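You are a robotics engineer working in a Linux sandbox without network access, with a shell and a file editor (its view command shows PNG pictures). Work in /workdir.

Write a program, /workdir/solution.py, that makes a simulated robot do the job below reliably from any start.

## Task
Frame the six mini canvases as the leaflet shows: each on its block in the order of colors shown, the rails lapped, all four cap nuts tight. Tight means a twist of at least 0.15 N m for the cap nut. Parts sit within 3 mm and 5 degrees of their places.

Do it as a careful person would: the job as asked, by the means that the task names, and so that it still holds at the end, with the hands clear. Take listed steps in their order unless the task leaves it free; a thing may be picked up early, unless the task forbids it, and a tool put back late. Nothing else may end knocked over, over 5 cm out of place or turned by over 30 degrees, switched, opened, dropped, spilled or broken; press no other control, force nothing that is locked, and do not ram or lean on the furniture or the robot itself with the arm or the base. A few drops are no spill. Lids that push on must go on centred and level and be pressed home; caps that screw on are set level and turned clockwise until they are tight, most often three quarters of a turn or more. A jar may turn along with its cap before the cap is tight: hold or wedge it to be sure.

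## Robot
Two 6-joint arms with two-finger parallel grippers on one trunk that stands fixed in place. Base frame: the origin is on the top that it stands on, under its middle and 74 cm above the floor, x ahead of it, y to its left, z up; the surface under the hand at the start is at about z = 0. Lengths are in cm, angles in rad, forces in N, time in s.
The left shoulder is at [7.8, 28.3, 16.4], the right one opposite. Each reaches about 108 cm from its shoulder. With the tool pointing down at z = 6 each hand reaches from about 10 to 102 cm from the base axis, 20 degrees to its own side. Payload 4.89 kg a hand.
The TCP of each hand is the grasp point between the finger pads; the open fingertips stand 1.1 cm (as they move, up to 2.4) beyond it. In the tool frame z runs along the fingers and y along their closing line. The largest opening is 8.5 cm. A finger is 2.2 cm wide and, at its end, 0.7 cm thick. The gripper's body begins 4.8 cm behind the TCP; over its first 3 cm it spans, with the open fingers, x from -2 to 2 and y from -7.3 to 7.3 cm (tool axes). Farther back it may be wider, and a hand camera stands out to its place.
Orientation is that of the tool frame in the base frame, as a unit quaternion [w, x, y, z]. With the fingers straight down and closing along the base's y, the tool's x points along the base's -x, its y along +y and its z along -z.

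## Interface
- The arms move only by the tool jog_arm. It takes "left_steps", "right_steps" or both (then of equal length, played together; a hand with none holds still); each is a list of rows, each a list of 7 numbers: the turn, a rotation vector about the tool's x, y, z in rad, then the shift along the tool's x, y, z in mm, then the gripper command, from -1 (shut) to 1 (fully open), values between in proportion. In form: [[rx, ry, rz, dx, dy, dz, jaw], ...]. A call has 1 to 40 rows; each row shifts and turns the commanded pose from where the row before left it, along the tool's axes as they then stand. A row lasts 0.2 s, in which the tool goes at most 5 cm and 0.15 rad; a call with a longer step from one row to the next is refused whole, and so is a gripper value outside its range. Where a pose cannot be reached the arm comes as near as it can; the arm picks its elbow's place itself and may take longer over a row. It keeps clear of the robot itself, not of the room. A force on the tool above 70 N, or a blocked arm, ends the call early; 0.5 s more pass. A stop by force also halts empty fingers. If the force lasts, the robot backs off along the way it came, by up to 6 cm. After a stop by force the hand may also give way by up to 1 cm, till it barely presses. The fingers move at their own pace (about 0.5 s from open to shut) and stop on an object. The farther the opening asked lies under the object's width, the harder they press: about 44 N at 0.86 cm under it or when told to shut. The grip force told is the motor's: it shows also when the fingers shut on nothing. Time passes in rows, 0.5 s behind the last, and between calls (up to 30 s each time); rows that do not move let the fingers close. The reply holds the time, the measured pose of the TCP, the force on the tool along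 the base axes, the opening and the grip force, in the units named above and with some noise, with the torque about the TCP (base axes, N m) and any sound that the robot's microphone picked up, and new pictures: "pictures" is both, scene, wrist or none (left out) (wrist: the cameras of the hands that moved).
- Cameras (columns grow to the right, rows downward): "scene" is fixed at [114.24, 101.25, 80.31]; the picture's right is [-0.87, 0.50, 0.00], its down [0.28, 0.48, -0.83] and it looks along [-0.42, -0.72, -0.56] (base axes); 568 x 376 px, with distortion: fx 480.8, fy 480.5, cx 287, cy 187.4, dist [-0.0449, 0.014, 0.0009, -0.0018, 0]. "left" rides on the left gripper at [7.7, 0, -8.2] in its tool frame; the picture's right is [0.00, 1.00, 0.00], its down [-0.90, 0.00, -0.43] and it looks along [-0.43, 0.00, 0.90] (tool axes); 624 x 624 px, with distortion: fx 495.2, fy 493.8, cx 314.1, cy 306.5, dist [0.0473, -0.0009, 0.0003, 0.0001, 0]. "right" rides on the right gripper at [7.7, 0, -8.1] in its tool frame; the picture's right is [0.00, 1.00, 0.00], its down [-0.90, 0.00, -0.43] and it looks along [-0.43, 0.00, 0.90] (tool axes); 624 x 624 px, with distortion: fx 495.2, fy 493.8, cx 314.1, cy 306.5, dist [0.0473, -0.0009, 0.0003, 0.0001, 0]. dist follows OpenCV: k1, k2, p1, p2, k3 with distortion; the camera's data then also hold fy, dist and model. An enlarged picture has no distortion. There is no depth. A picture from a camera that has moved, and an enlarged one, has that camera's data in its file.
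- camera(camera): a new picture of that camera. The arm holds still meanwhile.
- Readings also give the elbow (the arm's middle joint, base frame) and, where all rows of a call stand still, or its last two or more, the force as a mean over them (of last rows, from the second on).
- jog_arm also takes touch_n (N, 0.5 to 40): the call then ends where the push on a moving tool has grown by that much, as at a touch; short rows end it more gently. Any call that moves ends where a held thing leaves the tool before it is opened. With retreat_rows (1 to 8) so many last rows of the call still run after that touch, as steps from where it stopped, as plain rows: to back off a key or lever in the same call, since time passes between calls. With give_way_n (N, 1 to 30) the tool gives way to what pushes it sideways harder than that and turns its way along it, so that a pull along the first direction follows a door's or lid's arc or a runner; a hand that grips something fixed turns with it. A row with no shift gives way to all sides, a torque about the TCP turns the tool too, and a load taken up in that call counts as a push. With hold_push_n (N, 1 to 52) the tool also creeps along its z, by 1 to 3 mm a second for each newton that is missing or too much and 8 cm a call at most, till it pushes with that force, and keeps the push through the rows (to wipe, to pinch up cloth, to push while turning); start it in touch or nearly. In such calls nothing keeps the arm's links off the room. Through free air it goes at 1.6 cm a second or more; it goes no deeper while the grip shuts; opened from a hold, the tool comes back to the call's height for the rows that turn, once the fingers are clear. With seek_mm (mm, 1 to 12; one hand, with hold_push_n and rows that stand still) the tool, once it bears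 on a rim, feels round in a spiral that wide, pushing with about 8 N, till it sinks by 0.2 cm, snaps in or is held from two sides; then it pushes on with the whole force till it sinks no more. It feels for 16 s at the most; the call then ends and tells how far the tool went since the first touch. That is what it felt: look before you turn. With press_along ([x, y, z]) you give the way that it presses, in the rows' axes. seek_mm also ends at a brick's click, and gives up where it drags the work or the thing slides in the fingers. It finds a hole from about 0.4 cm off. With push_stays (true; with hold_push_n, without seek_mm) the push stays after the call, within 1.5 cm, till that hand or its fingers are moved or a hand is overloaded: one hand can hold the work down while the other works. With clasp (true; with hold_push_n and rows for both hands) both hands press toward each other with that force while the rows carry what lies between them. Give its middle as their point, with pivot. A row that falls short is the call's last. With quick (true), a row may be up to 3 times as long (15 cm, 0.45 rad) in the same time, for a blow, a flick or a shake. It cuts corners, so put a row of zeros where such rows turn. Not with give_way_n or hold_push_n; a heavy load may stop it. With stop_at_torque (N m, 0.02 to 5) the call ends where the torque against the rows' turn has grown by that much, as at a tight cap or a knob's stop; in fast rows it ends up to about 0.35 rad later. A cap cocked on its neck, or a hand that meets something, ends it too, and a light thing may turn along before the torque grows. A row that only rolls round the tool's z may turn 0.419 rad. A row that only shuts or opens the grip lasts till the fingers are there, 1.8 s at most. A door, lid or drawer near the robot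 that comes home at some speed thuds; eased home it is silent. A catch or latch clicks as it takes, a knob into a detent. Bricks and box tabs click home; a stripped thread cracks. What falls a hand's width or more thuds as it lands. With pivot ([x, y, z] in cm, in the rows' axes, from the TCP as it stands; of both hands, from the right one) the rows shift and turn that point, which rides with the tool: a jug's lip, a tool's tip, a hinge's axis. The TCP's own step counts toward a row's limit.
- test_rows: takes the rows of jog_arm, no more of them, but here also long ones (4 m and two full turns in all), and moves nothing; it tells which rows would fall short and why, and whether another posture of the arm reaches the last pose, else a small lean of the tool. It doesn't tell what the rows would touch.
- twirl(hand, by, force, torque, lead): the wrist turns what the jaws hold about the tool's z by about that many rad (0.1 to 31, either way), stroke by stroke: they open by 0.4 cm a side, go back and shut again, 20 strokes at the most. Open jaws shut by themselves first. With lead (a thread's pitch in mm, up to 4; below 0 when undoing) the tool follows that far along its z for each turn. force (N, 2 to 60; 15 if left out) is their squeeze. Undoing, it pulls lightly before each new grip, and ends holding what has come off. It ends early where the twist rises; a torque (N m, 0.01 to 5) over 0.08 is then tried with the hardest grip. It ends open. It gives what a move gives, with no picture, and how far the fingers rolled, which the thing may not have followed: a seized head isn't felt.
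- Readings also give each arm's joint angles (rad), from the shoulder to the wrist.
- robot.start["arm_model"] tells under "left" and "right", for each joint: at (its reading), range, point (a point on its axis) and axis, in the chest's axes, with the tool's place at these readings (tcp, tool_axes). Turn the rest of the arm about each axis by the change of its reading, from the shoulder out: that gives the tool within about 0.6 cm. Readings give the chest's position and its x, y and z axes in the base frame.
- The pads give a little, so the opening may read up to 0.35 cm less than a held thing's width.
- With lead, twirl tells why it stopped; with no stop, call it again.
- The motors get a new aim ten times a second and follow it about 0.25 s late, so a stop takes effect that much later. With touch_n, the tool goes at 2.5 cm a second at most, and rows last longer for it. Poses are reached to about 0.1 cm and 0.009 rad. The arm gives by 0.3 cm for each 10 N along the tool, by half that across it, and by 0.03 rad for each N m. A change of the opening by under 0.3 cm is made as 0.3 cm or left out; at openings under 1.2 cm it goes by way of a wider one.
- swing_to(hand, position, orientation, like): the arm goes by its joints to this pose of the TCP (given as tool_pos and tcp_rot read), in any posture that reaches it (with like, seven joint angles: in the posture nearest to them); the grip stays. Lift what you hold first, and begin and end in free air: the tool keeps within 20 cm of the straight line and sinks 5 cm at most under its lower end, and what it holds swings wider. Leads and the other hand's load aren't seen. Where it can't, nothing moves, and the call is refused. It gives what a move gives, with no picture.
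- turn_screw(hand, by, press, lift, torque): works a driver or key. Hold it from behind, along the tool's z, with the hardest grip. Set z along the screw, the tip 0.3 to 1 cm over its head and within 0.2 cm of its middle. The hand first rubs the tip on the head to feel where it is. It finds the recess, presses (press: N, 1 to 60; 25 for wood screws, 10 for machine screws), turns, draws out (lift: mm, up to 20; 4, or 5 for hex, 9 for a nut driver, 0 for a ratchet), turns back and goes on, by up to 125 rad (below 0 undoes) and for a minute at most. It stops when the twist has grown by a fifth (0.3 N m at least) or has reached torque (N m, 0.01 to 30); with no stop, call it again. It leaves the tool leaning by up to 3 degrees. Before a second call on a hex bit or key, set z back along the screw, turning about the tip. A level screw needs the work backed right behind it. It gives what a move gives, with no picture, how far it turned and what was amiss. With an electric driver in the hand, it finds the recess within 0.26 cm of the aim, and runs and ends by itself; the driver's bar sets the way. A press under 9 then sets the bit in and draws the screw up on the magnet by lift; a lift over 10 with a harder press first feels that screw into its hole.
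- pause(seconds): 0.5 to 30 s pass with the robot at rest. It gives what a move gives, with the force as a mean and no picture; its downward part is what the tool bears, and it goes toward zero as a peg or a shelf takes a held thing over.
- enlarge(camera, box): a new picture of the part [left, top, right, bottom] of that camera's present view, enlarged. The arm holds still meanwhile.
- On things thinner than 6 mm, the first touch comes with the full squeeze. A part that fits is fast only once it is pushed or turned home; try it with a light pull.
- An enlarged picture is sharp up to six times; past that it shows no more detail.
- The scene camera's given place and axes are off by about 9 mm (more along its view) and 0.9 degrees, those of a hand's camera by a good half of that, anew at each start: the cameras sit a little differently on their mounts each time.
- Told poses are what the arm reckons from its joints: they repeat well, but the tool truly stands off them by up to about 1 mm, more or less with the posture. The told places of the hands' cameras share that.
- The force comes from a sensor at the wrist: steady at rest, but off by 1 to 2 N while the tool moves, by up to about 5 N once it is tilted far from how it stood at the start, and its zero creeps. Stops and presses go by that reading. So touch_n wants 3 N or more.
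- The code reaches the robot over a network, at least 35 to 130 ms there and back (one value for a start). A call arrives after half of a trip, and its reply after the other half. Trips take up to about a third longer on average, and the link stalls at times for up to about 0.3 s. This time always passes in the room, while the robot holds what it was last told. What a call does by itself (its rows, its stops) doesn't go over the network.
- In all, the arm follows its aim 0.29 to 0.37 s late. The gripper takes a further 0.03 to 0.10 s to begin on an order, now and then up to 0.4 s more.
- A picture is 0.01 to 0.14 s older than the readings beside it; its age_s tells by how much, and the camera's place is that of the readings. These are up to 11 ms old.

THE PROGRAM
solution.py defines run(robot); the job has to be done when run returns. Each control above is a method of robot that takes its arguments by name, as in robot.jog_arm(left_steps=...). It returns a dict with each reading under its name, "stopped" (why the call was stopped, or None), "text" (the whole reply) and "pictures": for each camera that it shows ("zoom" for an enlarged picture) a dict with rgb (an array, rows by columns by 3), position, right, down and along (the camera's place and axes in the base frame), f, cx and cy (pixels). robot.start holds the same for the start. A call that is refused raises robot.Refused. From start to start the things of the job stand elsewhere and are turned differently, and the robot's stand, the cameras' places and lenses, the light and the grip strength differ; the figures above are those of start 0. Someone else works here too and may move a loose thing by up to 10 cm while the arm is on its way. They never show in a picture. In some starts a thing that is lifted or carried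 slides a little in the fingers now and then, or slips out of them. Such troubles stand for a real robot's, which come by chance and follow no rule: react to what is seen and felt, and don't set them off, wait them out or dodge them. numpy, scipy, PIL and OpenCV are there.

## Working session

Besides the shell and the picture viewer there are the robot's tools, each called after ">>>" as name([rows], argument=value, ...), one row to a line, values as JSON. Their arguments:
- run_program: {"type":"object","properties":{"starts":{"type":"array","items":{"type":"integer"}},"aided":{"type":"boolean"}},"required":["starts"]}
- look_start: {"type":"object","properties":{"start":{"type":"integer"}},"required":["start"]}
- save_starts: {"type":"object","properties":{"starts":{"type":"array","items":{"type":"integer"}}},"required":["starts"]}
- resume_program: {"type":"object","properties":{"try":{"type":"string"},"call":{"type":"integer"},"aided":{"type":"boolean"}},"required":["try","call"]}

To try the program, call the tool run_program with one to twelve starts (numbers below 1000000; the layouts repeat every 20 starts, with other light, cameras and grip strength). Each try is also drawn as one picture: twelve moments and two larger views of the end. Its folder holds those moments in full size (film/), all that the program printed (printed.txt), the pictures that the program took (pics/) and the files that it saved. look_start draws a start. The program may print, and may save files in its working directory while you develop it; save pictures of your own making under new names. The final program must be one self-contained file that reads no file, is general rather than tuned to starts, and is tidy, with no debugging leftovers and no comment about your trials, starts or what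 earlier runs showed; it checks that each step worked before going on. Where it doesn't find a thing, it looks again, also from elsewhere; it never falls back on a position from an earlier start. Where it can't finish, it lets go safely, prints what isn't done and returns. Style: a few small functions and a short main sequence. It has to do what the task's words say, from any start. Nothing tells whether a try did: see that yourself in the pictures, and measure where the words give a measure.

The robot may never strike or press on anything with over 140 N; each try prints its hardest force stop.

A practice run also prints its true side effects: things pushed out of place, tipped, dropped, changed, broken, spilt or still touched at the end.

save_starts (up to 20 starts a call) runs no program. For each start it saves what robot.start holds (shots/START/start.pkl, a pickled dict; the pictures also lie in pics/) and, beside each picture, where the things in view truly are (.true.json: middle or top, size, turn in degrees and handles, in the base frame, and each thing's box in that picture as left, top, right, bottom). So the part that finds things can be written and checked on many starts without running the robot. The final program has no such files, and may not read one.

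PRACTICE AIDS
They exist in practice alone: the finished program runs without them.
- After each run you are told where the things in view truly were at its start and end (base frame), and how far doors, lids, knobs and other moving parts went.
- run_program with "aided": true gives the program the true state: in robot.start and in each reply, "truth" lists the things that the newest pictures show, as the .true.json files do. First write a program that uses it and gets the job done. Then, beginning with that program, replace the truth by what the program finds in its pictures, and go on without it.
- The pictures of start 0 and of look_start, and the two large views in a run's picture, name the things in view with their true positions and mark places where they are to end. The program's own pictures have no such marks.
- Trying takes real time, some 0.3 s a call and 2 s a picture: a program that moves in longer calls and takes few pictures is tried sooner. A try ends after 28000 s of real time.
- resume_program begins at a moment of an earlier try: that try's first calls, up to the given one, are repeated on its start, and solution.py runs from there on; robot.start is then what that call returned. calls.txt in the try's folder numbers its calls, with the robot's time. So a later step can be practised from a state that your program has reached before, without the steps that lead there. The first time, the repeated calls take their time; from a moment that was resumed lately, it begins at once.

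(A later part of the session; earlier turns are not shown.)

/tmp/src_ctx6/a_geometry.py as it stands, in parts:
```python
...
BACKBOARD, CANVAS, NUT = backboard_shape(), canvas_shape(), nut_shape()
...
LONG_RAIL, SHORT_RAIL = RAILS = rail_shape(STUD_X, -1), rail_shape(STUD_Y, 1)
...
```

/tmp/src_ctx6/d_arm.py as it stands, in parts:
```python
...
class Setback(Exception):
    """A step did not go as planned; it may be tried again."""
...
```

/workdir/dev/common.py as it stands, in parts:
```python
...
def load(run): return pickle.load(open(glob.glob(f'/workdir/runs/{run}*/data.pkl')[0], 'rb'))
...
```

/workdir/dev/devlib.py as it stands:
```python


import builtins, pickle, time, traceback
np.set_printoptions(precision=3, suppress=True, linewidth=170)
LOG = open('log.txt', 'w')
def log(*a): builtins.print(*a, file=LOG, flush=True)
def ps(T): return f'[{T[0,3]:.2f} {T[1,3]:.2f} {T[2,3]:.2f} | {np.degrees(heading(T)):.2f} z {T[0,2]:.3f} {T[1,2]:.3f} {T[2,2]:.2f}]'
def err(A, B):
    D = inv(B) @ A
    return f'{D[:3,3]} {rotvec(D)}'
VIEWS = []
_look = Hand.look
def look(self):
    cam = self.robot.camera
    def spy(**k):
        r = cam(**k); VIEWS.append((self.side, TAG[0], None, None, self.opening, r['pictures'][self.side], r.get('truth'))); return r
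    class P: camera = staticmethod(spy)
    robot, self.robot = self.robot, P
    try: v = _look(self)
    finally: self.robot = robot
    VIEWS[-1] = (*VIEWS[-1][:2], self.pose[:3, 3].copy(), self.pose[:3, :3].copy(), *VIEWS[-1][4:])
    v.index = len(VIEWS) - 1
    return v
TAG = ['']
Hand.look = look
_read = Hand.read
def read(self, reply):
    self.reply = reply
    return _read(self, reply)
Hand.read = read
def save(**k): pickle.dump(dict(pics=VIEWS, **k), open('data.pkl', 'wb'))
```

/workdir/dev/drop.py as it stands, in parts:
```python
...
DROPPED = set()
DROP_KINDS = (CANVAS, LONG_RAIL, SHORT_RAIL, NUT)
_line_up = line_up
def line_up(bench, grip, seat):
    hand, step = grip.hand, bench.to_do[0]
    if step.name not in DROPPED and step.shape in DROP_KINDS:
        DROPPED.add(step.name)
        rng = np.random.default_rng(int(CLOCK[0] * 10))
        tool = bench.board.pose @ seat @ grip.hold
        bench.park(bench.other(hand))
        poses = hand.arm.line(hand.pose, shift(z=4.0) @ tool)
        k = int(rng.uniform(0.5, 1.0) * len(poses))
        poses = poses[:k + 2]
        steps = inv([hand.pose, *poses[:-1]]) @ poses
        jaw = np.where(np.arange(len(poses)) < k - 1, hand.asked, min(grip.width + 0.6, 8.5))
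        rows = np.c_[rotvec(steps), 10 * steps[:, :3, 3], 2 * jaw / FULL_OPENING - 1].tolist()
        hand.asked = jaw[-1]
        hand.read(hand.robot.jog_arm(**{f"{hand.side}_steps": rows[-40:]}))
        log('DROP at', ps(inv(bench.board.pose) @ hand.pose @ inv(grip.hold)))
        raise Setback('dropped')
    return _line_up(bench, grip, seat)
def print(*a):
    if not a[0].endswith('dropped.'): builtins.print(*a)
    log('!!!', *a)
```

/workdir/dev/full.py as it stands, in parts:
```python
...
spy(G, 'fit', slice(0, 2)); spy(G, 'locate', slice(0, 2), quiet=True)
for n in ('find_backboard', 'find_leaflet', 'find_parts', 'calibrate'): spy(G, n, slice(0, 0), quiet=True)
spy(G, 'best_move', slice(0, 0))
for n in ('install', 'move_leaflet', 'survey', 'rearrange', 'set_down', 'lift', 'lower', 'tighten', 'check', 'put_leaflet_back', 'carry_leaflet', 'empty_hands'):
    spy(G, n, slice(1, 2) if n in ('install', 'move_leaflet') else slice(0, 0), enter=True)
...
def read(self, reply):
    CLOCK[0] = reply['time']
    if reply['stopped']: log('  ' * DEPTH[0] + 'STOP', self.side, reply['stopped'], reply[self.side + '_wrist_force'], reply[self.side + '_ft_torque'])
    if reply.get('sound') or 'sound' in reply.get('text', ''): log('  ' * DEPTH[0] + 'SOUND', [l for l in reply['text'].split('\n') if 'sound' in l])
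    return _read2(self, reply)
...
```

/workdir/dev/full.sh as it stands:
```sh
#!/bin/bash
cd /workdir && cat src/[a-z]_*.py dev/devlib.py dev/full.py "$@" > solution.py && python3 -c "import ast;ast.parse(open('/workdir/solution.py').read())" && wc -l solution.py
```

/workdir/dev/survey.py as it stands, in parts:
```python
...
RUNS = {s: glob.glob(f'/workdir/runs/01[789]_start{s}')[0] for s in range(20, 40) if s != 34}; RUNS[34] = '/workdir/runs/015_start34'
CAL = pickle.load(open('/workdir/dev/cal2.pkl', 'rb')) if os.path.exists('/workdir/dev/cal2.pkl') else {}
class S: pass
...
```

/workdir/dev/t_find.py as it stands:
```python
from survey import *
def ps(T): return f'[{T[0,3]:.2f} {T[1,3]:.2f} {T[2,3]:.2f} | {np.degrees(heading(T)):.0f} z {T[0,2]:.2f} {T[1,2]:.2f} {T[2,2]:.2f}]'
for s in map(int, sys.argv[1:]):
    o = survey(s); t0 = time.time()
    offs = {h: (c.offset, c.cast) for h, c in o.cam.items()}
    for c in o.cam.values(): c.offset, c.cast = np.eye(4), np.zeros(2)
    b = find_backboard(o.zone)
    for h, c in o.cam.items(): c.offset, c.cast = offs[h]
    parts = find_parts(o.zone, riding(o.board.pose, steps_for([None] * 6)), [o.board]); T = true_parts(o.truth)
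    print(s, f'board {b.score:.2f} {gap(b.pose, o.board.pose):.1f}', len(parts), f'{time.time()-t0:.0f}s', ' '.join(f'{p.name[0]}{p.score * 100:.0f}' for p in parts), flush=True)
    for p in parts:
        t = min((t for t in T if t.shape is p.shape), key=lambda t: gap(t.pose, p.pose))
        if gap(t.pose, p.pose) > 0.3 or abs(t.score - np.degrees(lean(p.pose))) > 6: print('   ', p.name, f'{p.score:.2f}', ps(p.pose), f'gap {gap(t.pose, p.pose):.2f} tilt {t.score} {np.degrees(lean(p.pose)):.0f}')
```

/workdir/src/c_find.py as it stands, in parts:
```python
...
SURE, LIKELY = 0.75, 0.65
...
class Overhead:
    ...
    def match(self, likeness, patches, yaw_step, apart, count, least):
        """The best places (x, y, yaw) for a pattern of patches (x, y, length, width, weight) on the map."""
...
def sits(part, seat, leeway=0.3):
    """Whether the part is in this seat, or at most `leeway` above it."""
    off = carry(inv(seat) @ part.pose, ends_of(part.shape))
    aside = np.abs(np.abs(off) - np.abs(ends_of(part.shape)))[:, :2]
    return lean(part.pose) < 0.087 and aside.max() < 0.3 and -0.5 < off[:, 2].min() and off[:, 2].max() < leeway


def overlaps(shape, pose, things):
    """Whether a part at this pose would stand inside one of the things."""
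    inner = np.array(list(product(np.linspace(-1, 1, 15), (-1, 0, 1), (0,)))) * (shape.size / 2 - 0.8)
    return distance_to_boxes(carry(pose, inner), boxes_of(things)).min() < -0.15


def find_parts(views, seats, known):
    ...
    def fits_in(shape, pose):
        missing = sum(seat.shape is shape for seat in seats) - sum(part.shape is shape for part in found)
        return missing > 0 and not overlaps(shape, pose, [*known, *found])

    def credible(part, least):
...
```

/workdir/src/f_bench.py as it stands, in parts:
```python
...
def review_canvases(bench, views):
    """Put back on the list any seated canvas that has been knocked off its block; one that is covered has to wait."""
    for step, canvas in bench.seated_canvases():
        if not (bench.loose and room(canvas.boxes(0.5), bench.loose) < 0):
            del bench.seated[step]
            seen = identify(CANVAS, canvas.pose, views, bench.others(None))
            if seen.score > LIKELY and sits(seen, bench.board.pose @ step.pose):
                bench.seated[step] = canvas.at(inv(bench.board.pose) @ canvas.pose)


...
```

```bash
cd /workdir && python3 - <<'E'
import sys; sys.path.insert(0,'/workdir/dev'); from sub import sub
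sub('c', '''        missing = sum(seat.shape is shape for seat in seats) - sum(part.shape is shape for part in found)
        return missing > 0 and not overlaps(shape, pose, [*known, *found])
''', '''        alike = [part for part in found if part.shape is shape]
        new = all(np.hypot(*(part.pose - pose)[:2, 3]) > 1.4 for part in alike)
        return new and len(alike) < sum(seat.shape is shape for seat in seats) and not overlaps(shape, pose, [*known, *found])
''')
sub('f', 'sits(seen, bench.board.pose @ step.pose):', 'sits(seen, bench.board.pose @ step.pose, 0.55):')
E
cd dev; (OMP_NUM_THREADS=1 timeout 570 python3 t_find.py $(seq 29 39) > /tmp/f1.txt 2>&1 & OMP_NUM_THREADS=1 timeout 570 python3 t_find.py $(seq 20 28) > /tmp/f2.txt 2>&1; wait); cat /tmp/f2.txt /tmp/f1.txt
```

```text
20 board 0.50 0.6 14 45s l86 s83 s84 l84 c88 c87 c89 c82 c88 c87 c94 c93 c93 c88
21 board 0.68 0.5 14 44s s78 l83 s85 l81 c88 c87 c86 c78 c88 c87 c93 c94 c93 c89
22 board 0.43 0.5 14 48s l81 s82 s84 l86 c87 c87 c84 c77 c86 c83 c93 c94 c93 c87
23 board 0.45 0.5 14 37s s81 l89 s87 l87 c89 c88 c92 c82 c87 c88 c94 c95 c95 c92
24 board 0.52 0.4 14 43s s82 l83 s83 l82 c88 c87 c88 c84 c84 c85 c93 c94 c91 c93
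25 board 0.70 0.4 14 54s s78 l84 s83 l85 c84 c86 c87 c77 c83 c84 c94 c94 c88 c90
26 board 0.52 0.4 14 40s l78 l81 s83 s85 c85 c92 c89 c83 c85 c85 c94 c94 c93 c92
    canvas 0.92 [44.95 45.54 1.23 | 136 z -0.00 0.00 1.00] gap 0.31 tilt 0 0
27 board 0.64 0.6 14 43s l85 l85 s85 s84 c79 c84 c91 c75 c83 c87 c93 c93 c93 c93
28 board 0.59 0.1 14 34s s90 l87 s84 l84 c90 c92 c86 c81 c87 c84 c94 c94 c95 c92
29 board 0.64 0.1 14 64s l83 l87 s83 s86 c80 c83 c83 c81 c86 c72 c92 c92 c92 c86
30 board 0.74 0.3 14 56s l85 s80 s89 l88 c87 c84 c86 c87 c88 c75 c93 c94 c94 c90
31 board 0.61 0.4 14 45s s81 l83 s84 l84 c84 c88 c83 c81 c84 c82 c91 c90 c91 c89
32 board 0.64 0.5 14 75s l86 l86 s86 s84 c84 c81 c83 c77 c72 c70 c90 c84 c85 c91
33 board 0.61 0.6 14 42s l86 l84 s86 s86 c82 c85 c81 c80 c85 c90 c94 c94 c93 c94
34 board 0.51 0.7 14 28s l87 s80 s83 l84 c88 c87 c88 c76 c84 c83 c94 c92 c93 c94
    cap nut 0.92 [66.80 19.78 1.36 | 0 z 0.00 0.00 1.00] gap 0.36 tilt 0 0
35 board 0.48 0.7 14 43s l86 l88 s82 s91 c86 c87 c88 c83 c88 c85 c94 c93 c92 c92
36 board 0.77 0.2 14 47s s81 l87 l85 s86 c87 c87 c89 c85 c90 c84 c94 c94 c88 c92
37 board 0.53 0.7 14 51s l82 s84 l85 s86 c87 c89 c91 c83 c89 c89 c93 c87 c95 c91
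    cap nut 0.91 [66.84 18.18 0.92 | -93 z -0.03 -0.58 0.81] gap 0.38 tilt 33 35
38 board 0.51 0.5 14 43s l80 l83 s81 s84 c83 c89 c86 c81 c83 c83 c93 c92 c93 c93
39 board 0.65 0.8 14 37s s89 l88 s87 l88 c90 c88 c87 c83 c85 c85 c94 c93 c90 c94
```

```bash
cd /workdir && python3 - <<'E'
import glob,re,collections,numpy as np
S=collections.defaultdict(list)
for f in sorted(glob.glob('runs/02[3-8]_*/log.txt')):
    for l in open(f):
        m=re.match(r'(\s+)(locate|fit) \(<(\D+?) ?(?:on block )?\d? \[.*= <.*\] ([\d.]+)>',l)
        if m: S[(m[2],m[3],len(m[1]))].append((float(m[4]),f.split('/')[1]))
for k,v in sorted(S.items()):
    v.sort(); print(k,len(v),np.percentile([a for a,b in v],[5,50]).round(2),' '.join(f'{a}@{b[1:3]}/{b[9:]}' for a,b in v[:7]))
E
python3 - <<'E'
s=open('/workdir/dev/drop.py').read()
s=s.replace("DROP_KINDS = (CANVAS, LONG_RAIL, SHORT_RAIL, NUT)","DROP_KINDS = (NUT,)").replace("rng.uniform(0.5, 1.0)","rng.uniform(0.45, 0.95)")
open('/workdir/dev/drop.py','w').write(s)
E
sed -i "s/'put_leaflet_back', 'carry_leaflet'/'put_leaflet_back', 'review_canvases', 'carry_leaflet'/; s/^for n in ('find_backboard', 'find_leaflet'/for n in ('identify', 'find_backboard', 'find_leaflet'/" dev/full.py; dev/full.sh dev/drop.py
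```

```text
('fit', 'backboard', 4) 804 [0.   0.28] 0.0@23/41 0.0@23/41 0.0@23/43 0.0@23/43 0.0@23/43 0.0@23/45 0.0@23/45
('fit', 'canvas', 4) 195 [0.89 0.93] 0.57@23/48 0.64@23/48 0.85@27/71 0.86@27/71 0.87@25/57 0.87@27/56 0.88@25/53
('fit', 'cap nut', 4) 101 [0.9  0.95] 0.64@25/52 0.75@25/52 0.89@27/88 0.9@23/46 0.9@25/55 0.9@28/23 0.9@28/26
('fit', 'frame', 4) 807 [0.71 0.85] 0.33@28/60 0.45@28/60 0.45@28/60 0.45@28/60 0.45@28/60 0.47@28/60 0.47@28/60
('fit', 'long rail', 4) 67 [0.86 0.92] 0.84@25/52 0.84@25/52 0.85@25/55 0.86@23/41 0.86@28/60 0.88@24/62 0.88@25/52
('fit', 'short rail', 4) 63 [0.82 0.88] 0.79@23/46 0.81@27/88 0.81@27/88 0.82@25/55 0.82@25/55 0.82@27/54 0.83@24/68
('fit', 'stud', 4) 99 [0.83 0.88] 0.81@27/61 0.81@27/71 0.82@23/43 0.82@25/59 0.83@24/62 0.83@25/57 0.83@27/56
('locate', 'canvas', 2) 230 [0.84 0.88] 0.81@23/41 0.81@27/54 0.82@23/42 0.82@24/67 0.82@27/56 0.82@27/61 0.83@27/56
('locate', 'canvas', 4) 184 [0.89 0.93] 0.87@23/41 0.87@27/71 0.88@25/55 0.88@25/55 0.88@25/55 0.88@27/61 0.89@23/41
('locate', 'cap nut', 2) 125 [0.87 0.91] 0.71@28/23 0.83@25/55 0.86@25/50 0.86@25/51 0.87@24/68 0.87@25/50 0.87@25/55
('locate', 'cap nut', 4) 126 [0.81 0.87] 0.67@25/59 0.78@28/23 0.79@23/49 0.8@24/65 0.8@27/56 0.8@28/23 0.81@25/55
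('locate', 'long rail', 2) 72 [0.81 0.84] 0.77@23/41 0.79@23/41 0.79@28/26 0.8@24/65 0.81@23/43 0.81@24/65 0.81@25/55
('locate', 'long rail', 4) 57 [0.87 0.91] 0.84@24/67 0.85@27/61 0.86@25/55 0.87@24/68 0.88@23/41 0.89@24/62 0.89@25/50
('locate', 'short rail', 2) 63 [0.8  0.86] 0.74@25/55 0.77@23/41 0.78@27/61 0.8@23/41 0.8@23/43 0.8@24/65 0.81@24/68
('locate', 'short rail', 4) 59 [0.83 0.88] 0.61@28/23 0.64@28/23 0.82@25/53 0.83@25/53 0.84@24/62 0.84@27/61 0.85@24/68
1672 solution.py
```

```bash
cd /workdir && python3 - <<'E'
import sys; sys.path.insert(0,'/workdir/dev'); from sub import sub
sub('g', '''    if grip.part.score < SURE:
        raise Setback(f"the {planned.name} is not where it was")''', '''    if grip.part.score < LIKELY:
        raise Setback(f"the {planned.name} is not where it was")''')
E
dev/full.sh dev/drop.py
```

```text
1672 solution.py
```

>>> run_program(starts=[26,23,33,28])

```text
start 26: the program ran to its end; ended at 1670 s after 766 calls; force stops 0; side effects: none; picture: runs/029_start26/film.png
truly, at the start (base frame, cm): frame backboard middle [52.7, 5.9, 2.2], turned -158.0 degrees; long rail middle [54.4, -33.4, 1.9], turned 179.0 degrees; short rail middle [53.0, -25.3, 1.9], turned -2.0 degrees; long rail middle [54.6, -21.8, 1.9], turned 179.0 degrees; short rail middle [55.7, -16.0, 1.9], turned 179.0 degrees; purple mini canvas middle [44.5, 36.0, 1.5], turned 90.0 degrees; pink mini canvas middle [57.5, 43.3, 1.5], turned -91.0 degrees; orange mini canvas middle [46.0, 29.4, 1.5], turned -97.0 degrees; yellow mini canvas middle [58.8, 28.0, 1.5], turned 14.0 degrees; teal mini canvas middle [44.9, 45.4, 1.5], turned -134.0 degrees; blue mini canvas middle [55.5, 36.0, 1.5], turned 90.0 degrees;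 cap nut middle [64.5, 27.3, 1.6], turned 90.0 degrees; cap nut middle [66.8, 32.6, 1.6], turned 161.0 degrees; cap nut middle [52.7, 28.5, 1.6], turned 29.0 degrees; cap nut middle [66.5, 43.1, 1.6], turned -117.0 degrees; parts board middle [52.5, 36.0, 0.5], turned 90.0 degrees
truly, at the end (base frame, cm): frame backboard middle [52.6, 6.0, 2.2], turned -159.0 degrees; long rail middle [48.9, 15.6, 2.4], turned 21.0 degrees; short rail middle [40.9, 1.4, 2.4], turned 111.0 degrees; long rail middle [56.4, -3.6, 2.4], turned -159.0 degrees; short rail middle [64.4, 10.5, 2.4], turned 111.0 degrees; purple mini canvas middle [44.5, 7.3, 2.6], turned 22.0 degrees; pink mini canvas middle [51.1, 9.9, 2.6], turned -159.0 degrees; orange mini canvas middle [57.6, 12.4, 2.6], turned -159.0 degrees; yellow mini canvas middle [47.6, -0.5, 2.6], turned 22.0 degrees; teal mini canvas middle [54.2, 2.0, 2.6], turned -159.0 degrees; blue mini canvas middle [60.7, 4.6, 2.6], turned 21.0 degrees; cap nut middle [43.8, 21.1, 1.0], turned 13.0 degrees; cap nut middle [63.2, 22.9, 0.7], turned -37.0 degrees; cap nut middle [44.6, -8.1, 4.1], turned -28.0 degrees; cap nut middle [37.2, 10.9, 4.1], turned -163.0 degrees; paint-stained t-shirt middle [29.0, -48.5, 5.4], its own corners (two of the hem, then the upper outer ends) [[26.9, -57.9, 0.2], [27.3, -54.2, 0.1], [36.8, -58.4, 2.1], [30.6, -58.0, 0.2]], the middle of its top edge [28.9, -43.6, 9.9], 12% lying open
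At the cap nut 3: the fingers missed the cap nut.
At the cap nut 3: the fingers met something beside the cap nut.
At the cap nut 3: the fingers met something beside the cap nut.
At the cap nut 3: the fingers met something beside the cap nut.
At the cap nut 3: the fingers met something beside the cap nut.
At the cap nut 3: the fingers missed the cap nut.
At the cap nut 3: the fingers met something beside the cap nut.
Could not assemble: the cap nut 3 could not be put in.
Not done: cap nut 3, cap nut 4.

start 23: the program ran to its end; ended at 990 s after 547 calls; force stops 0; side effects: none; picture: runs/029_start23/film.png
truly, at the start (base frame, cm): frame backboard middle [47.6, 3.5, 2.2], turned 90.0 degrees; long rail middle [48.8, -39.4, 1.9], turned -9.0 degrees; short rail middle [54.1, -32.3, 1.9], turned 177.0 degrees; long rail middle [53.5, -26.5, 1.9], turned 177.0 degrees; short rail middle [54.8, -15.1, 1.1], turned -5.0 degrees; purple mini canvas middle [44.5, 31.0, 1.5], turned 90.0 degrees; pink mini canvas middle [55.5, 39.5, 1.5], turned 90.0 degrees; orange mini canvas middle [46.4, 23.4, 1.5], turned 90.0 degrees; yellow mini canvas middle [55.5, 22.5, 1.5], turned 90.0 degrees; teal mini canvas middle [44.5, 39.5, 1.5], turned 90.0 degrees; blue mini canvas middle [55.5, 31.0, 1.5], turned 90.0 degrees; cap nut middle [64.5, 22.3, 1.6], turned 90.0 degrees; cap nut middle [70.0, 21.9, 1.0], turned -93.0 degrees; cap nut middle [66.4, 36.4, 1.6], turned 143.0 degrees; cap nut middle [63.6, 26.2, 1.6], turned 68.0 degrees; parts board middle [52.5, 31.0, 0.5], turned 90.0 degrees
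truly, at the end (base frame, cm): frame backboard middle [47.5, 3.4, 2.2], turned 90.0 degrees; long rail middle [57.8, 3.4, 2.4], turned -90.0 degrees; short rail middle [47.7, 16.1, 2.4], turned 180.0 degrees; long rail middle [37.2, 3.5, 2.4], turned -90.0 degrees; short rail middle [47.5, -9.3, 2.5], turned 0.0 degrees; purple mini canvas middle [43.4, -3.6, 2.6], turned 90.0 degrees; pink mini canvas middle [43.4, 3.4, 2.6], turned 90.0 degrees; orange mini canvas middle [43.4, 10.4, 2.6], turned 90.0 degrees; yellow mini canvas middle [51.8, -3.6, 2.6], turned 90.0 degrees; teal mini canvas middle [51.7, 5.8, 3.9], turned -86.0 degrees; blue mini canvas middle [51.7, 10.5, 2.6], turned 90.0 degrees; cap nut middle [50.2, 7.3, 2.4], turned 0.0 degrees; cap nut middle [70.0, 21.9, 1.0], turned -93.0 degrees; cap nut middle [57.7, -9.2, 4.1], turned -42.0 degrees; cap nut middle [63.6, 26.2, 1.6], turned 68.0 degrees; parts board middle [52.5, 31.0, 0.5], turned 90.0 degrees
At the canvas on block 1: the fingers missed the canvas.
At the long rail 2: the fingers missed the long rail.
                                            ~~~~~~~~^^^^^^^^^^^^^^^^^^^^^^^^^^^^^^^^^^^^^
  File "solution.py", line 1598, in g
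    try: r = f(*a, **k)
             ~^^^^^^^^^
  File "solution.py", line 635, in identify
    part.colour = colour_at(carry(part.pose, FACE * shape.size), views, boxes_of(others))
                  ~~~~~~~~~^^^^^^^^^^^^^^^^^^^^^^^^^^^^^^^^^^^^^^^^^^^^^^^^^^^^^^^^^^^^^^
  File "solution.py", line 567, in colour_at
    seen = np.concatenate([view.colours(points[None])[0, view.shows(points, boxes)] for view in views])
ValueError: need at least one array to concatenate

start 33: the program ran to its end; ended at 3771 s after 1771 calls; force stops 0; side effects: none; picture: runs/029_start33/film.png
truly, at the start (base frame, cm): frame backboard middle [55.2, 5.2, 2.2], turned 92.0 degrees; long rail middle [51.8, -34.9, 1.9], turned 1.0 degrees; short rail middle [59.0, -26.4, 1.9], turned 180.0 degrees; long rail middle [58.0, -20.6, 1.9], turned 180.0 degrees; short rail middle [59.0, -14.8, 1.9], turned 180.0 degrees; purple mini canvas middle [49.6, 37.6, 1.5], turned 85.0 degrees; pink mini canvas middle [60.5, 44.5, 1.5], turned 90.0 degrees; orange mini canvas middle [49.8, 28.5, 1.5], turned -174.0 degrees; yellow mini canvas middle [59.5, 24.9, 1.5], turned 178.0 degrees; teal mini canvas middle [50.4, 46.3, 1.5], turned 15.0 degrees; blue mini canvas middle [60.5, 36.0, 1.5], turned 90.0 degrees; cap nut middle [66.9, 26.8, 1.6], turned -11.0 degrees; cap nut middle [69.0, 46.8, 1.6], turned -10.0 degrees; cap nut middle [72.8, 26.9, 1.6], turned -1.0 degrees; cap nut middle [69.7, 38.7, 1.6], turned 171.0 degrees; parts board middle [58.0, -23.5, 0.5], turned 90.0 degrees
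truly, at the end (base frame, cm): frame backboard middle [55.0, 5.2, 2.2], turned 92.0 degrees; long rail middle [44.8, 5.0, 2.4], turned 92.0 degrees; short rail middle [55.3, -7.4, 2.4], turned -179.0 degrees; long rail middle [65.2, 5.6, 2.4], turned -88.0 degrees; short rail middle [54.6, 17.9, 2.5], turned -178.0 degrees; purple mini canvas middle [49.6, 37.6, 1.5], turned 85.0 degrees; pink mini canvas middle [50.8, 5.1, 2.6], turned 92.0 degrees; orange mini canvas middle [50.5, 12.0, 2.6], turned 92.0 degrees; yellow mini canvas middle [50.0, 28.5, 1.5], turned 7.0 degrees; teal mini canvas middle [59.2, 5.3, 2.6], turned -88.0 degrees; blue mini canvas middle [59.0, 12.3, 2.6], turned 92.0 degrees; cap nut middle [67.6, 8.5, 0.7], turned -26.0 degrees; cap nut middle [45.2, -7.7, 4.1], turned -103.0 degrees; cap nut middle [64.8, 18.1, 4.1], turned 137.0 degrees; cap nut middle [65.5, -7.1, 4.1], turned 97.0 degrees; paint-stained t-shirt middle [34.0, -48.5, 5.4], its own corners (two of the hem, then the upper outer ends) [[31.9, -57.9, 0.2], [32.3, -54.2, 0.1], [41.8, -58.4, 2.1], [35.6, -58.0, 0.2]], the middle of its top edge [33.9, -43.6, 9.9], 12% lying open
At the canvas on block 6: the arm stopped in row 4 (left hand): the held thing left the tool; the commanded pose is now the measured one.
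At the cap nut 1: the arm stopped in row 7 (left hand): the held thing left the tool; the commanded pose is now the measured one.
At the cap nut 3: the cap nut is not where it was.
At the cap nut 3: the arm stopped in row 4 (left hand): the held thing left the tool; the commanded pose is now the measured one.
At the cap nut 4: the cap nut 4 is not to be seen.
At the cap nut 4: the fingers find no hold on the cap nut.
At the cap nut 4: the fingers find no hold on the cap nut.
At the cap nut 4: the cap nut 4 is not to be seen.
At the cap nut 4: the cap nut is not where it was.
At the cap nut 4: the cap nut 4 is not to be seen.
At the cap nut 4: the cap nut is not where it was.
Could not assemble: the cap nut 4 could not be put in.
Not done: canvas on block 3, canvas on block 6, cap nut 4.

start 28: the program ran to its end; ended at 1853 s after 721 calls; force stops 0; side effects: none; picture: runs/029_start28/film.png
truly, at the start (base frame, cm): frame backboard middle [55.7, -0.2, 2.2], turned 89.0 degrees; long rail middle [52.1, -39.2, 1.9], turned -179.0 degrees; short rail middle [53.0, -33.4, 1.9], turned -179.0 degrees; long rail middle [56.0, -24.4, 1.9], turned -179.0 degrees; short rail middle [59.9, -19.6, 1.9], turned 2.0 degrees; purple mini canvas middle [44.5, 31.0, 1.5], turned 90.0 degrees; pink mini canvas middle [55.5, 39.5, 1.5], turned 90.0 degrees; orange mini canvas middle [44.5, 22.5, 1.5], turned 90.0 degrees; yellow mini canvas middle [58.4, 20.6, 1.5], turned 170.0 degrees; teal mini canvas middle [44.5, 39.5, 1.5], turned 90.0 degrees; blue mini canvas middle [54.7, 31.5, 1.5], turned 55.0 degrees; cap nut middle [67.2, 18.0, 1.1], turned 137.0 degrees; cap nut middle [63.4, 30.0, 1.6], turned 145.0 degrees; cap nut middle [64.5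, 33.9, 1.6], turned 90.0 degrees; cap nut middle [64.4, 41.9, 1.6], turned 135.0 degrees; parts board middle [52.5, 31.0, 0.5], turned 90.0 degrees
truly, at the end (base frame, cm): frame backboard middle [55.5, 0.0, 2.2], turned 89.0 degrees; long rail middle [45.2, 0.3, 2.4], turned -91.0 degrees; short rail middle [55.8, 12.7, 2.4], turned 179.0 degrees; long rail middle [65.8, -0.1, 2.4], turned -91.0 degrees; short rail middle [55.3, -12.6, 2.4], turned -2.0 degrees; purple mini canvas middle [51.2, -6.9, 2.6], turned 89.0 degrees; pink mini canvas middle [51.3, 0.1, 2.6], turned 89.0 degrees; orange mini canvas middle [51.4, 7.1, 2.6], turned 89.0 degrees; yellow mini canvas middle [59.5, -7.1, 2.6], turned 89.0 degrees; teal mini canvas middle [59.7, -0.1, 2.6], turned 89.0 degrees; blue mini canvas middle [59.9, 7.0, 2.6], turned 89.0 degrees; cap nut middle [65.9, 12.4, 4.1], turned -171.0 degrees; cap nut middle [65.5, -12.8, 4.1], turned 73.0 degrees; cap nut middle [45.1, -12.4, 4.1], turned 32.0 degrees; cap nut middle [45.5, 12.8, 4.1], turned 90.0 degrees; parts board middle [52.0, -30.5, 0.5], turned 91.0 degrees
```

```bash
cd /workdir; awk '/install \(<cap nut 3/{f=1} f' runs/029_start26/log.txt | grep -v "settle\|review\|empty_hands\|find_backboard\|> survey\|> lift\|= None" | sed -e 's/STOP.*got/STOP/' | cut -c1-235 | head -75
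```

```text
1070s > install (<cap nut 3 [12.60 -10.20 4.10 | 0.00 z 0.000 0.000 1.00] 0.00>)
  best_move () = (<grip left c0.6 o3.2 <cap nut [66.81 32.63 1.60 | 0.00 z 0.000 0.000 1.00] 0.95> hold [-0.00 0.00 2.03 | 180.00 z 0.000 0.000 -1.00]> [68.10 0.97 4.10 | -23.71 z 0.000 -0.000 1.00])
  open 3.20 -> 3.17 F 0.1
  locate (<cap nut [66.81 32.63 1.60 | 0.00 z 0.000 0.000 1.00] 0.95> (v114 v115)) = <cap nut [66.78 32.60 1.58 | 0.00 z 0.000 0.000 1.00] 0.90>
  feel False [66.79 32.59 3.58 | 179.77 z 0.006 0.004 -1.00] off [ 0.012 -0.007 -0.026] F [-0.4, -0.2, -0.2] w 3.17
    open 1.20 -> 2.08 F 30.1
  1086s > lower ()
DROP at [15.22 -2.69 8.11 | -39.59 z -0.000 -0.006 1.00]
!!! At the cap nut 3: dropped.
    open 3.19 -> 3.20 F 0.1
    find_parts () = (<cap nut [63.65 22.99 0.66 | 180.00 z 0.000 0.000 -1.00] 0.93> <cap nut [43.76 21.16 1.00 | -77.54 z -0.216 0.976 -0.00] 0.88>)
      identify () = <canvas [57.60 12.37 2.66 | 111.34 z 0.000 -0.000 1.00] 0.88>
      identify () = <canvas [51.10 9.91 2.63 | 110.98 z 0.000 -0.000 1.00] 0.88>
      identify () = <canvas [44.50 7.37 2.67 | 111.77 z 0.000 -0.000 1.00] 0.88>
      identify () = <canvas [60.60 4.66 2.72 | 110.99 z 0.000 -0.000 1.00] 0.89>
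      identify () = <canvas [54.12 2.09 2.67 | 110.74 z 0.000 -0.000 1.00] 0.91>
      identify () = <canvas [47.58 -0.46 2.75 | 111.72 z 0.000 -0.000 1.00] 0.93>
  1125s > rearrange ()
    best_move () = (<grip left c1.6 o3.2 <cap nut [63.65 22.99 0.66 | 180.00 z 0.000 0.000 -1.00] 0.93> hold [-0.90 0.00 -2.18 | 0.00 z 0.383 0.000 0.92]> [55.49 36.02 2.14 | -150.09 z 0.804 0.462 -0.37])
    open 3.20 -> 3.23 F 0.0
    locate (<cap nut [63.65 22.99 0.66 | 180.00 z 0.000 0.000 -1.00] 0.93> (v128 v129)) = <cap nut [63.68 22.98 0.73 | 180.00 z 0.000 0.000 -1.00] 0.85>
    STOP [-0.5, 0.9, 1.3] [-0.09, -0.07, 0.0]
    feel True [64.82 22.93 3.47 | 179.95 z -0.384 -0.004 -0.92] off [ 0.236 -0.052  0.56 ] F [-0.5, 0.9, 1.3] w 3.23
      open 1.20 -> 1.22 F 0.2
      open 3.20 -> 3.20 F 0.1
!!! At the cap nut 3: the fingers missed the cap nut.
    find_parts () = (<cap nut [63.31 23.01 0.68 | 180.00 z 0.000 0.000 -1.00] 0.91> <cap nut [43.76 21.14 0.95 | 106.45 z -0.283 0.959 0.00] 0.88>)
      identify () = <canvas [57.59 12.38 2.71 | 111.22 z 0.000 0.000 1.00] 0.88>
      identify () = <canvas [51.07 9.93 2.78 | 111.06 z -0.000 0.000 1.00] 0.87>
      identify () = <canvas [44.51 7.36 2.69 | 111.78 z 0.000 -0.000 1.00] 0.90>
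      identify () = <canvas [60.63 4.66 2.62 | 110.91 z -0.000 0.000 1.00] 0.90>
      identify () = <canvas [54.12 2.07 2.64 | 110.93 z -0.000 -0.000 1.00] 0.92>
      identify () = <canvas [47.57 -0.45 2.67 | 111.43 z 0.000 0.000 1.00] 0.91>
  1206s > rearrange ()
    best_move () = (<grip left c1.6 o3.2 <cap nut [63.31 23.01 0.68 | 180.00 z 0.000 0.000 -1.00] 0.91> hold [-0.78 0.45 -2.18 | -30.00 z 0.331 -0.191 0.92]> [55.49 36.02 2.14 | 152.89 z 0.804 0.462 -0.37])
    open 3.20 -> 3.20 F 0.1
    locate (<cap nut [63.31 23.01 0.68 | 180.00 z 0.000 0.000 -1.00] 0.91> (v142 v143)) = <cap nut [63.34 23.01 0.49 | 180.00 z 0.000 0.000 -1.00] 0.89>
    STOP [-0.7, 0.7, 0.7] [0.0, 0.01, 0.0]
    feel True [64.39 23.58 3.48 | -149.95 z -0.334 -0.191 -0.92] off [0.262 0.115 0.808] F [-0.7, 0.7, 0.7] w 3.23
    open 3.20 -> 3.20 F 0.2
!!! At the cap nut 3: the fingers met something beside the cap nut.
    find_parts () = (<cap nut [63.32 23.01 0.68 | 180.00 z 0.000 0.000 -1.00] 0.93> <cap nut [43.79 21.16 0.99 | -77.84 z -0.211 0.978 -0.00] 0.89>)
      identify () = <canvas [57.57 12.36 2.75 | 111.49 z 0.000 0.000 1.00] 0.90>
      identify () = <canvas [51.11 9.91 2.69 | 111.05 z -0.000 -0.000 1.00] 0.89>
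      identify () = <canvas [44.52 7.36 2.69 | 112.10 z 0.000 -0.000 1.00] 0.86>
      identify () = <canvas [60.61 4.64 2.74 | 111.12 z -0.000 0.000 1.00] 0.88>
      identify () = <canvas [54.12 2.08 2.72 | 110.98 z -0.000 -0.000 1.00] 0.90>
      identify () = <canvas [47.59 -0.46 2.75 | 111.90 z 0.000 0.000 1.00] 0.92>
  1282s > rearrange ()
    best_move () = (<grip left c1.7 o3.2 <cap nut [63.32 23.01 0.68 | 180.00 z 0.000 0.000 -1.00] 0.93> hold [-0.45 0.78 -2.18 | -60.00 z 0.191 -0.331 0.92]> [55.49 36.02 2.14 | 132.12 z 0.804 0.462 -0.37])
    open 3.20 -> 3.20 F 0.1
    locate (<cap nut [63.32 23.01 0.68 | 180.00 z 0.000 0.000 -1.00] 0.93> (v156 v157)) = <cap nut [63.32 23.05 0.58 | 180.00 z 0.000 0.000 -1.00] 0.87>
    STOP [-0.6, -1.4, 0.6] [0.15, 0.03, -0.02]
    feel True [63.97 24.09 3.49 | -120.18 z -0.193 -0.333 -0.92] off [0.198 0.255 0.721] F [-0.6, -1.4, 0.6] w 3.23
    open 3.20 -> 3.20 F 0.0
!!! At the cap nut 3: the fingers met something beside the cap nut.
    find_parts () = (<cap nut [63.30 23.02 0.69 | 180.00 z 0.000 0.000 -1.00] 0.93> <cap nut [43.78 21.16 0.97 | -77.23 z -0.221 0.975 -0.00] 0.88>)
      identify () = <canvas [57.59 12.37 2.66 | 111.27 z 0.000 0.000 1.00] 0.89>
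      identify () = <canvas [51.10 9.90 2.65 | 110.99 z -0.000 0.000 1.00] 0.89>
      identify () = <canvas [44.52 7.36 2.66 | 111.81 z 0.000 0.000 1.00] 0.87>
      identify () = <canvas [60.61 4.65 2.74 | 111.00 z -0.000 -0.000 1.00] 0.89>
      identify () = <canvas [54.12 2.08 2.71 | 110.87 z -0.000 -0.000 1.00] 0.91>
      identify () = <canvas [47.59 -0.47 2.79 | 111.87 z -0.000 0.000 1.00] 0.93>
  1359s > rearrange ()
    best_move () = (<grip left c1.8 o3.2 <cap nut [63.30 23.02 0.69 | 180.00 z 0.000 0.000 -1.00] 0.93> hold [0.00 0.90 -2.18 | -90.00 z -0.000 -0.383 0.92]> [55.49 36.02 2.14 | 119.91 z 0.804 0.462 -0.37])
    open 3.20 -> 3.23 F 0.0
    locate (<cap nut [63.30 23.02 0.69 | 180.00 z 0.000 0.000 -1.00] 0.93> (v170 v171)) = <cap nut [63.29 23.07 0.58 | 180.00 z 0.000 0.000 -1.00] 0.88>
    STOP [-0.1, -2.4, 0.8] [0.33, -0.01, -0.02]
    feel True [63.31 24.28 3.48 | -89.95 z 0.003 -0.383 -0.92] off [0.016 0.304 0.711] F [-0.1, -2.4, 0.8] w 3.23
    open 3.20 -> 3.23 F 0.1
!!! At the cap nut 3: the fingers met something beside the cap nut.
    find_parts () = (<cap nut [63.31 23.01 0.66 | 180.00 z 0.000 0.000 -1.00] 0.91> <cap nut [43.76 21.14 0.93 | 103.67 z -0.236 0.972 0.00] 0.89>)
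      identify () = <canvas [57.59 12.38 2.71 | 111.20 z -0.000 0.000 1.00] 0.89>
      identify () = <canvas [51.06 9.94 2.78 | 111.07 z -0.000 0.000 1.00] 0.87>
      identify () = <canvas [44.51 7.36 2.66 | 111.77 z -0.000 -0.000 1.00] 0.91>
```

```bash
cd /workdir && awk '/install \(<cap nut 2/{f=1} f' runs/029_start23/log.txt | grep -v "settle\|review\|empty_hands\|find_backboard\|> survey\|> lift\|= None\|identify () = <canvas\|File\|\^\^\|~~" | sed -e 's/STOP.*got/STOP/' | cut -c1-260 | head -45
```

```text
932s > install (<cap nut 2 [-12.60 10.20 4.10 | 0.00 z 0.000 0.000 1.00] 0.00>)
  best_move () = (<grip left c0.7 o3.2 <cap nut [64.56 22.35 1.59 | 0.00 z 0.000 0.000 1.00] 0.95> hold [-0.00 0.00 2.03 | 150.00 z 0.000 -0.000 -1.00]> [37.15 -9.09 4.10 | -15.41 z 0.000 0.000 1.00])
  open 3.20 -> 3.20 F 0.0
  locate (<cap nut [64.56 22.35 1.59 | 0.00 z 0.000 0.000 1.00] 0.95> (v129 v130)) = <cap nut [64.53 22.31 1.53 | 0.00 z 0.000 0.000 1.00] 0.90>
  feel False [64.50 22.36 3.48 | 150.09 z -0.001 -0.004 -1.00] off [-0.033  0.051 -0.081] F [-0.3, -0.3, 0.2] w 3.2
    open 1.20 -> 2.08 F 27.9
  951s > lower ()
DROP at [-6.93 5.28 8.06 | -101.62 z -0.001 -0.001 1.00]
!!! At the cap nut 2: dropped.
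    open 3.18 -> 3.20 F 0.1
Traceback (most recent call last):
ValueError: need at least one array to concatenate

END 990s cpu 226s views 143 to do 3 board <backboard [47.52 3.44 -0.00 | 89.71 z 0.000 0.000 1.00] 0.77>
```

```bash
cd /workdir && awk '/install \(<cap nut 3/{f=1} f' runs/029_start33/log.txt | grep "find_parts\|!!!\|DROP\|best_move () = (\|install" | sed -e 's/STOP.*got/STOP/; s/hold.*//' | cut -c1-215 | head -60; python3 - <<'E'
import json,glob
for k in (0,6,13):
    tj=json.load(open(glob.glob(f'/workdir/shots/{k}/pics/*scene.true.json')[0]))
    print([(t['name'],t['centre'],t['size'],t['yaw']) for t in tj['things'] if 'parts' in t['name']])
E
```

```text
1614s > install (<cap nut 3 [12.60 -10.20 4.10 | 0.00 z 0.000 0.000 1.00] 0.00>)
    best_move () = (<grip left c4.8 o3.2 <cap nut [33.66 17.49 0.70 | 0.22 z -1.000 -0.004 -0.00] 0.79> 
!!! At the cap nut 3: the cap nut is not where it was.
    find_parts () = (<cap nut [57.90 9.06 2.49 | 94.75 z -0.083 0.997 0.00] 0.83>)
    find_parts () = (<cap nut [57.75 8.87 2.72 | -9.84 z -0.524 0.091 -0.85] 0.80>)
    find_parts () = (<cap nut [57.91 9.06 2.47 | -85.32 z -0.082 0.997 -0.00] 0.85>)
    best_move () = (<grip left c2.7 o5.5 <canvas [59.08 12.20 2.67 | -178.69 z -0.000 -0.000 1.00] 0.91> 
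    best_move () = (<grip left c4.3 o2.6 <cap nut [57.91 9.06 2.47 | -85.32 z -0.082 0.997 -0.00] 0.85> 
!!! At the cap nut 3: the arm stopped in row 4 (left hand): the held thing left the tool; the commanded pose is now the measured one.
    find_parts () = (<canvas [49.67 37.41 1.47 | 174.80 z -0.000 -0.000 1.00] 0.89> <cap nut [55.83 8.38 2.51 | 87.87 z 0.037 0.999 0.00] 0.89>)
    find_parts () = (<canvas [49.67 37.40 1.51 | 175.07 z -0.000 -0.000 1.00] 0.93> <cap nut [55.83 8.38 2.47 | -93.81 z 0.067 0.998 -0.00] 0.90>)
    find_parts () = (<canvas [49.68 37.38 1.52 | 174.96 z 0.000 -0.000 1.00] 0.88> <cap nut [55.83 8.38 2.51 | 88.04 z 0.034 0.999 0.00] 0.88>)
    best_move () = (<grip left c1.7 o5.5 <canvas [59.27 5.29 2.63 | -178.28 z -0.000 -0.000 1.00] 0.91> 
    best_move () = (<grip left c7.8 o1.9 <cap nut [55.83 8.38 2.51 | 88.04 z 0.034 0.999 0.00] 0.88> 
  best_move () = (<grip left c0.5 o3.2 <cap nut [49.81 28.37 1.59 | 0.00 z 0.000 0.000 1.00] 0.88> 
    best_move () = (<grip left c2.3 o3.2 <cap nut [49.80 28.29 1.86 | -84.39 z -0.098 0.995 -0.00] 0.89> 
  best_move () = (<grip left c0.5 o3.2 <cap nut [49.81 28.37 1.59 | 0.00 z 0.000 0.000 1.00] 0.89> 
2388s > install (<canvas on block 4 [7.00 -4.20 2.57 | 90.00 z 0.000 0.000 1.00] 0.00>)
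  best_move () = (<grip left c0.5 o6.1 <canvas [49.68 37.38 1.52 | 174.96 z 0.000 -0.000 1.00] 0.88> 
2415s > install (<canvas on block 5 [0.00 -4.20 2.57 | 90.00 z 0.000 0.000 1.00] 0.00>)
  best_move () = (<grip left c0.6 o6.1 <canvas [60.57 35.90 1.40 | -179.65 z 0.000 0.000 1.00] 0.91> 
2450s > install (<cap nut 4 [12.60 10.20 4.10 | 0.00 z 0.000 0.000 1.00] 0.00>)
!!! At the cap nut 4: the cap nut 4 is not to be seen.
    find_parts () = (<cap nut [43.65 16.49 2.53 | 2.89 z 0.990 0.050 0.13] 0.75>)
!!! At the cap nut 4: the fingers find no 
    find_parts () = ()
    find_parts () = ()
    find_parts () = (<cap nut [43.62 16.44 2.57 | 1.95 z 0.985 0.034 0.17] 0.81>)
!!! At the cap nut 4: the fingers find no 
    find_parts () = ()
    find_parts () = ()
    find_parts () = ()
!!! At the cap nut 4: the cap nut 4 is not to be seen.
    find_parts () = (<cap nut [55.07 -2.84 3.29 | 1.98 z -0.917 -0.032 -0.40] 0.66>)
    best_move () = (<grip left c6.9 o2.6 <cap nut [55.07 -2.84 3.29 | 1.98 z -0.917 -0.032 -0.40] 0.66> 
    best_move () = (<grip left c4.5 o2.6 <cap nut [53.49 -1.11 4.16 | 71.91 z -0.271 -0.831 -0.49] 0.68> 
    best_move () = (<grip left c1.8 o5.5 <canvas [50.93 -1.98 2.66 | -178.46 z -0.000 -0.000 1.00] 0.92> 
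    best_move () = (<grip left c4.2 o2.6 <cap nut [53.20 -0.28 3.23 | 90.24 z 0.004 -1.000 -0.00] 0.72> 
    best_move () = (<grip left c1.8 o5.5 <canvas [59.37 -1.76 2.68 | -178.25 z -0.000 -0.000 1.00] 0.93> 
    best_move () = (<grip left c3.0 o3.2 <cap nut [56.45 -1.10 2.77 | 1.52 z -0.987 -0.026 -0.16] 0.72> 
!!! At the cap nut 4: the cap nut is not where it was.
    find_parts () = (<canvas [49.63 37.48 1.52 | 175.40 z 0.000 0.000 1.00] 0.87> <canvas [60.45 35.96 1.52 | -179.60 z 0.000 0.000 1.00] 0.87>)
    find_parts () = (<canvas [49.61 37.46 1.52 | 175.28 z 0.000 0.000 1.00] 0.87> <canvas [60.44 35.94 1.54 | -179.56 z -0.000 -0.000 1.00] 0.84>)
    find_parts () = (<canvas [49.63 37.49 1.40 | 175.56 z 0.000 -0.000 1.00] 0.91> <canvas [60.43 35.95 1.55 | -179.54 z 0.000 0.000 1.00] 0.87>)
!!! At the cap nut 4: the cap nut 4 is not to be seen.
    find_parts () = (<canvas [49.63 37.48 1.50 | 175.43 z -0.000 -0.000 1.00] 0.86> <canvas [60.46 35.95 1.51 | -179.61 z 0.000 -0.000 1.00] 0.86>)
    find_parts () = (<canvas [49.62 37.48 1.50 | 175.28 z 0.000 0.000 1.00] 0.87> <canvas [60.47 35.95 1.50 | -179.60 z 0.000 -0.000 1.00] 0.85>)
    find_parts () = (<canvas [49.64 37.50 1.44 | 175.61 z 0.000 -0.000 1.00] 0.91> <canvas [60.44 35.96 1.55 | -179.55 z -0.000 -0.000 1.00] 0.87> <cap nut [60.72 37.46 3.60 | 89.20 z 0.014 0.986 0.16] 0.75>)
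    best_move () = (<grip left c1.6 o3.2 <cap nut [60.72 37.46 3.60 | 89.20 z 0.014 0.986 0.16] 0.75> 
    best_move () = (<grip left c0.6 o6.1 <canvas [60.44 35.96 1.55 | -179.55 z -0.000 -0.000 1.00] 0.87> 
    best_move () = (<grip left c2.0 o3.2 <cap nut [61.60 37.89 1.79 | -90.37 z -0.006 -0.994 0.11] 0.75> 
    best_move () = (<grip left c10.0 o1.9 <cap nut [61.98 42.39 2.33 | 4.84 z 0.996 0.084 0.00] 0.66> 
    best_move () = (<grip left c1.6 o6.1 <canvas [60.50 44.35 1.50 | -179.82 z 0.000 0.000 1.00] 0.87> 
    best_move () = (<grip left c2.3 o3.2 <cap nut [61.83 42.39 1.60 | 90.04 z -0.001 0.942 0.33] 0.71> 
  best_move () = (<grip left c3.2 o3.2 <cap nut [61.69 37.84 1.63 | 26.71 z 0.471 0.237 0.85] 0.71> 
    best_move () = (<grip left c1.7 o8.1 <canvas [60.57 35.90 1.40 | -179.65 z 0.000 0.000 1.00] 0.87> 
    best_move () = (<grip left c1.1 o3.2 <cap nut [63.11 37.86 1.49 | 94.64 z -0.081 0.997 0.00] 0.65> 
!!! At the cap nut 4: the cap nut is not where it was.
    find_parts () = (<canvas [49.63 37.48 1.51 | 175.39 z 0.000 -0.000 1.00] 0.86> <canvas [50.03 28.32 1.50 | 96.74 z -0.000 -0.000 1.00] 0.86>)
    find_parts () = (<canvas [49.61 37.48 1.52 | 175.27 z -0.000 -0.000 1.00] 0.87> <canvas [50.02 28.33 1.50 | 96.78 z 0.000 -0.000 1.00] 0.86> <cap nut [51.05 26.62 3.20 | 169.56 z 0.983 -0.181 -0.00] 0.66>)
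[('parts board', [58.6, -27.9, 0.5], [23.0, 29.0, 0.9], 94.0)]
[]
[]
```

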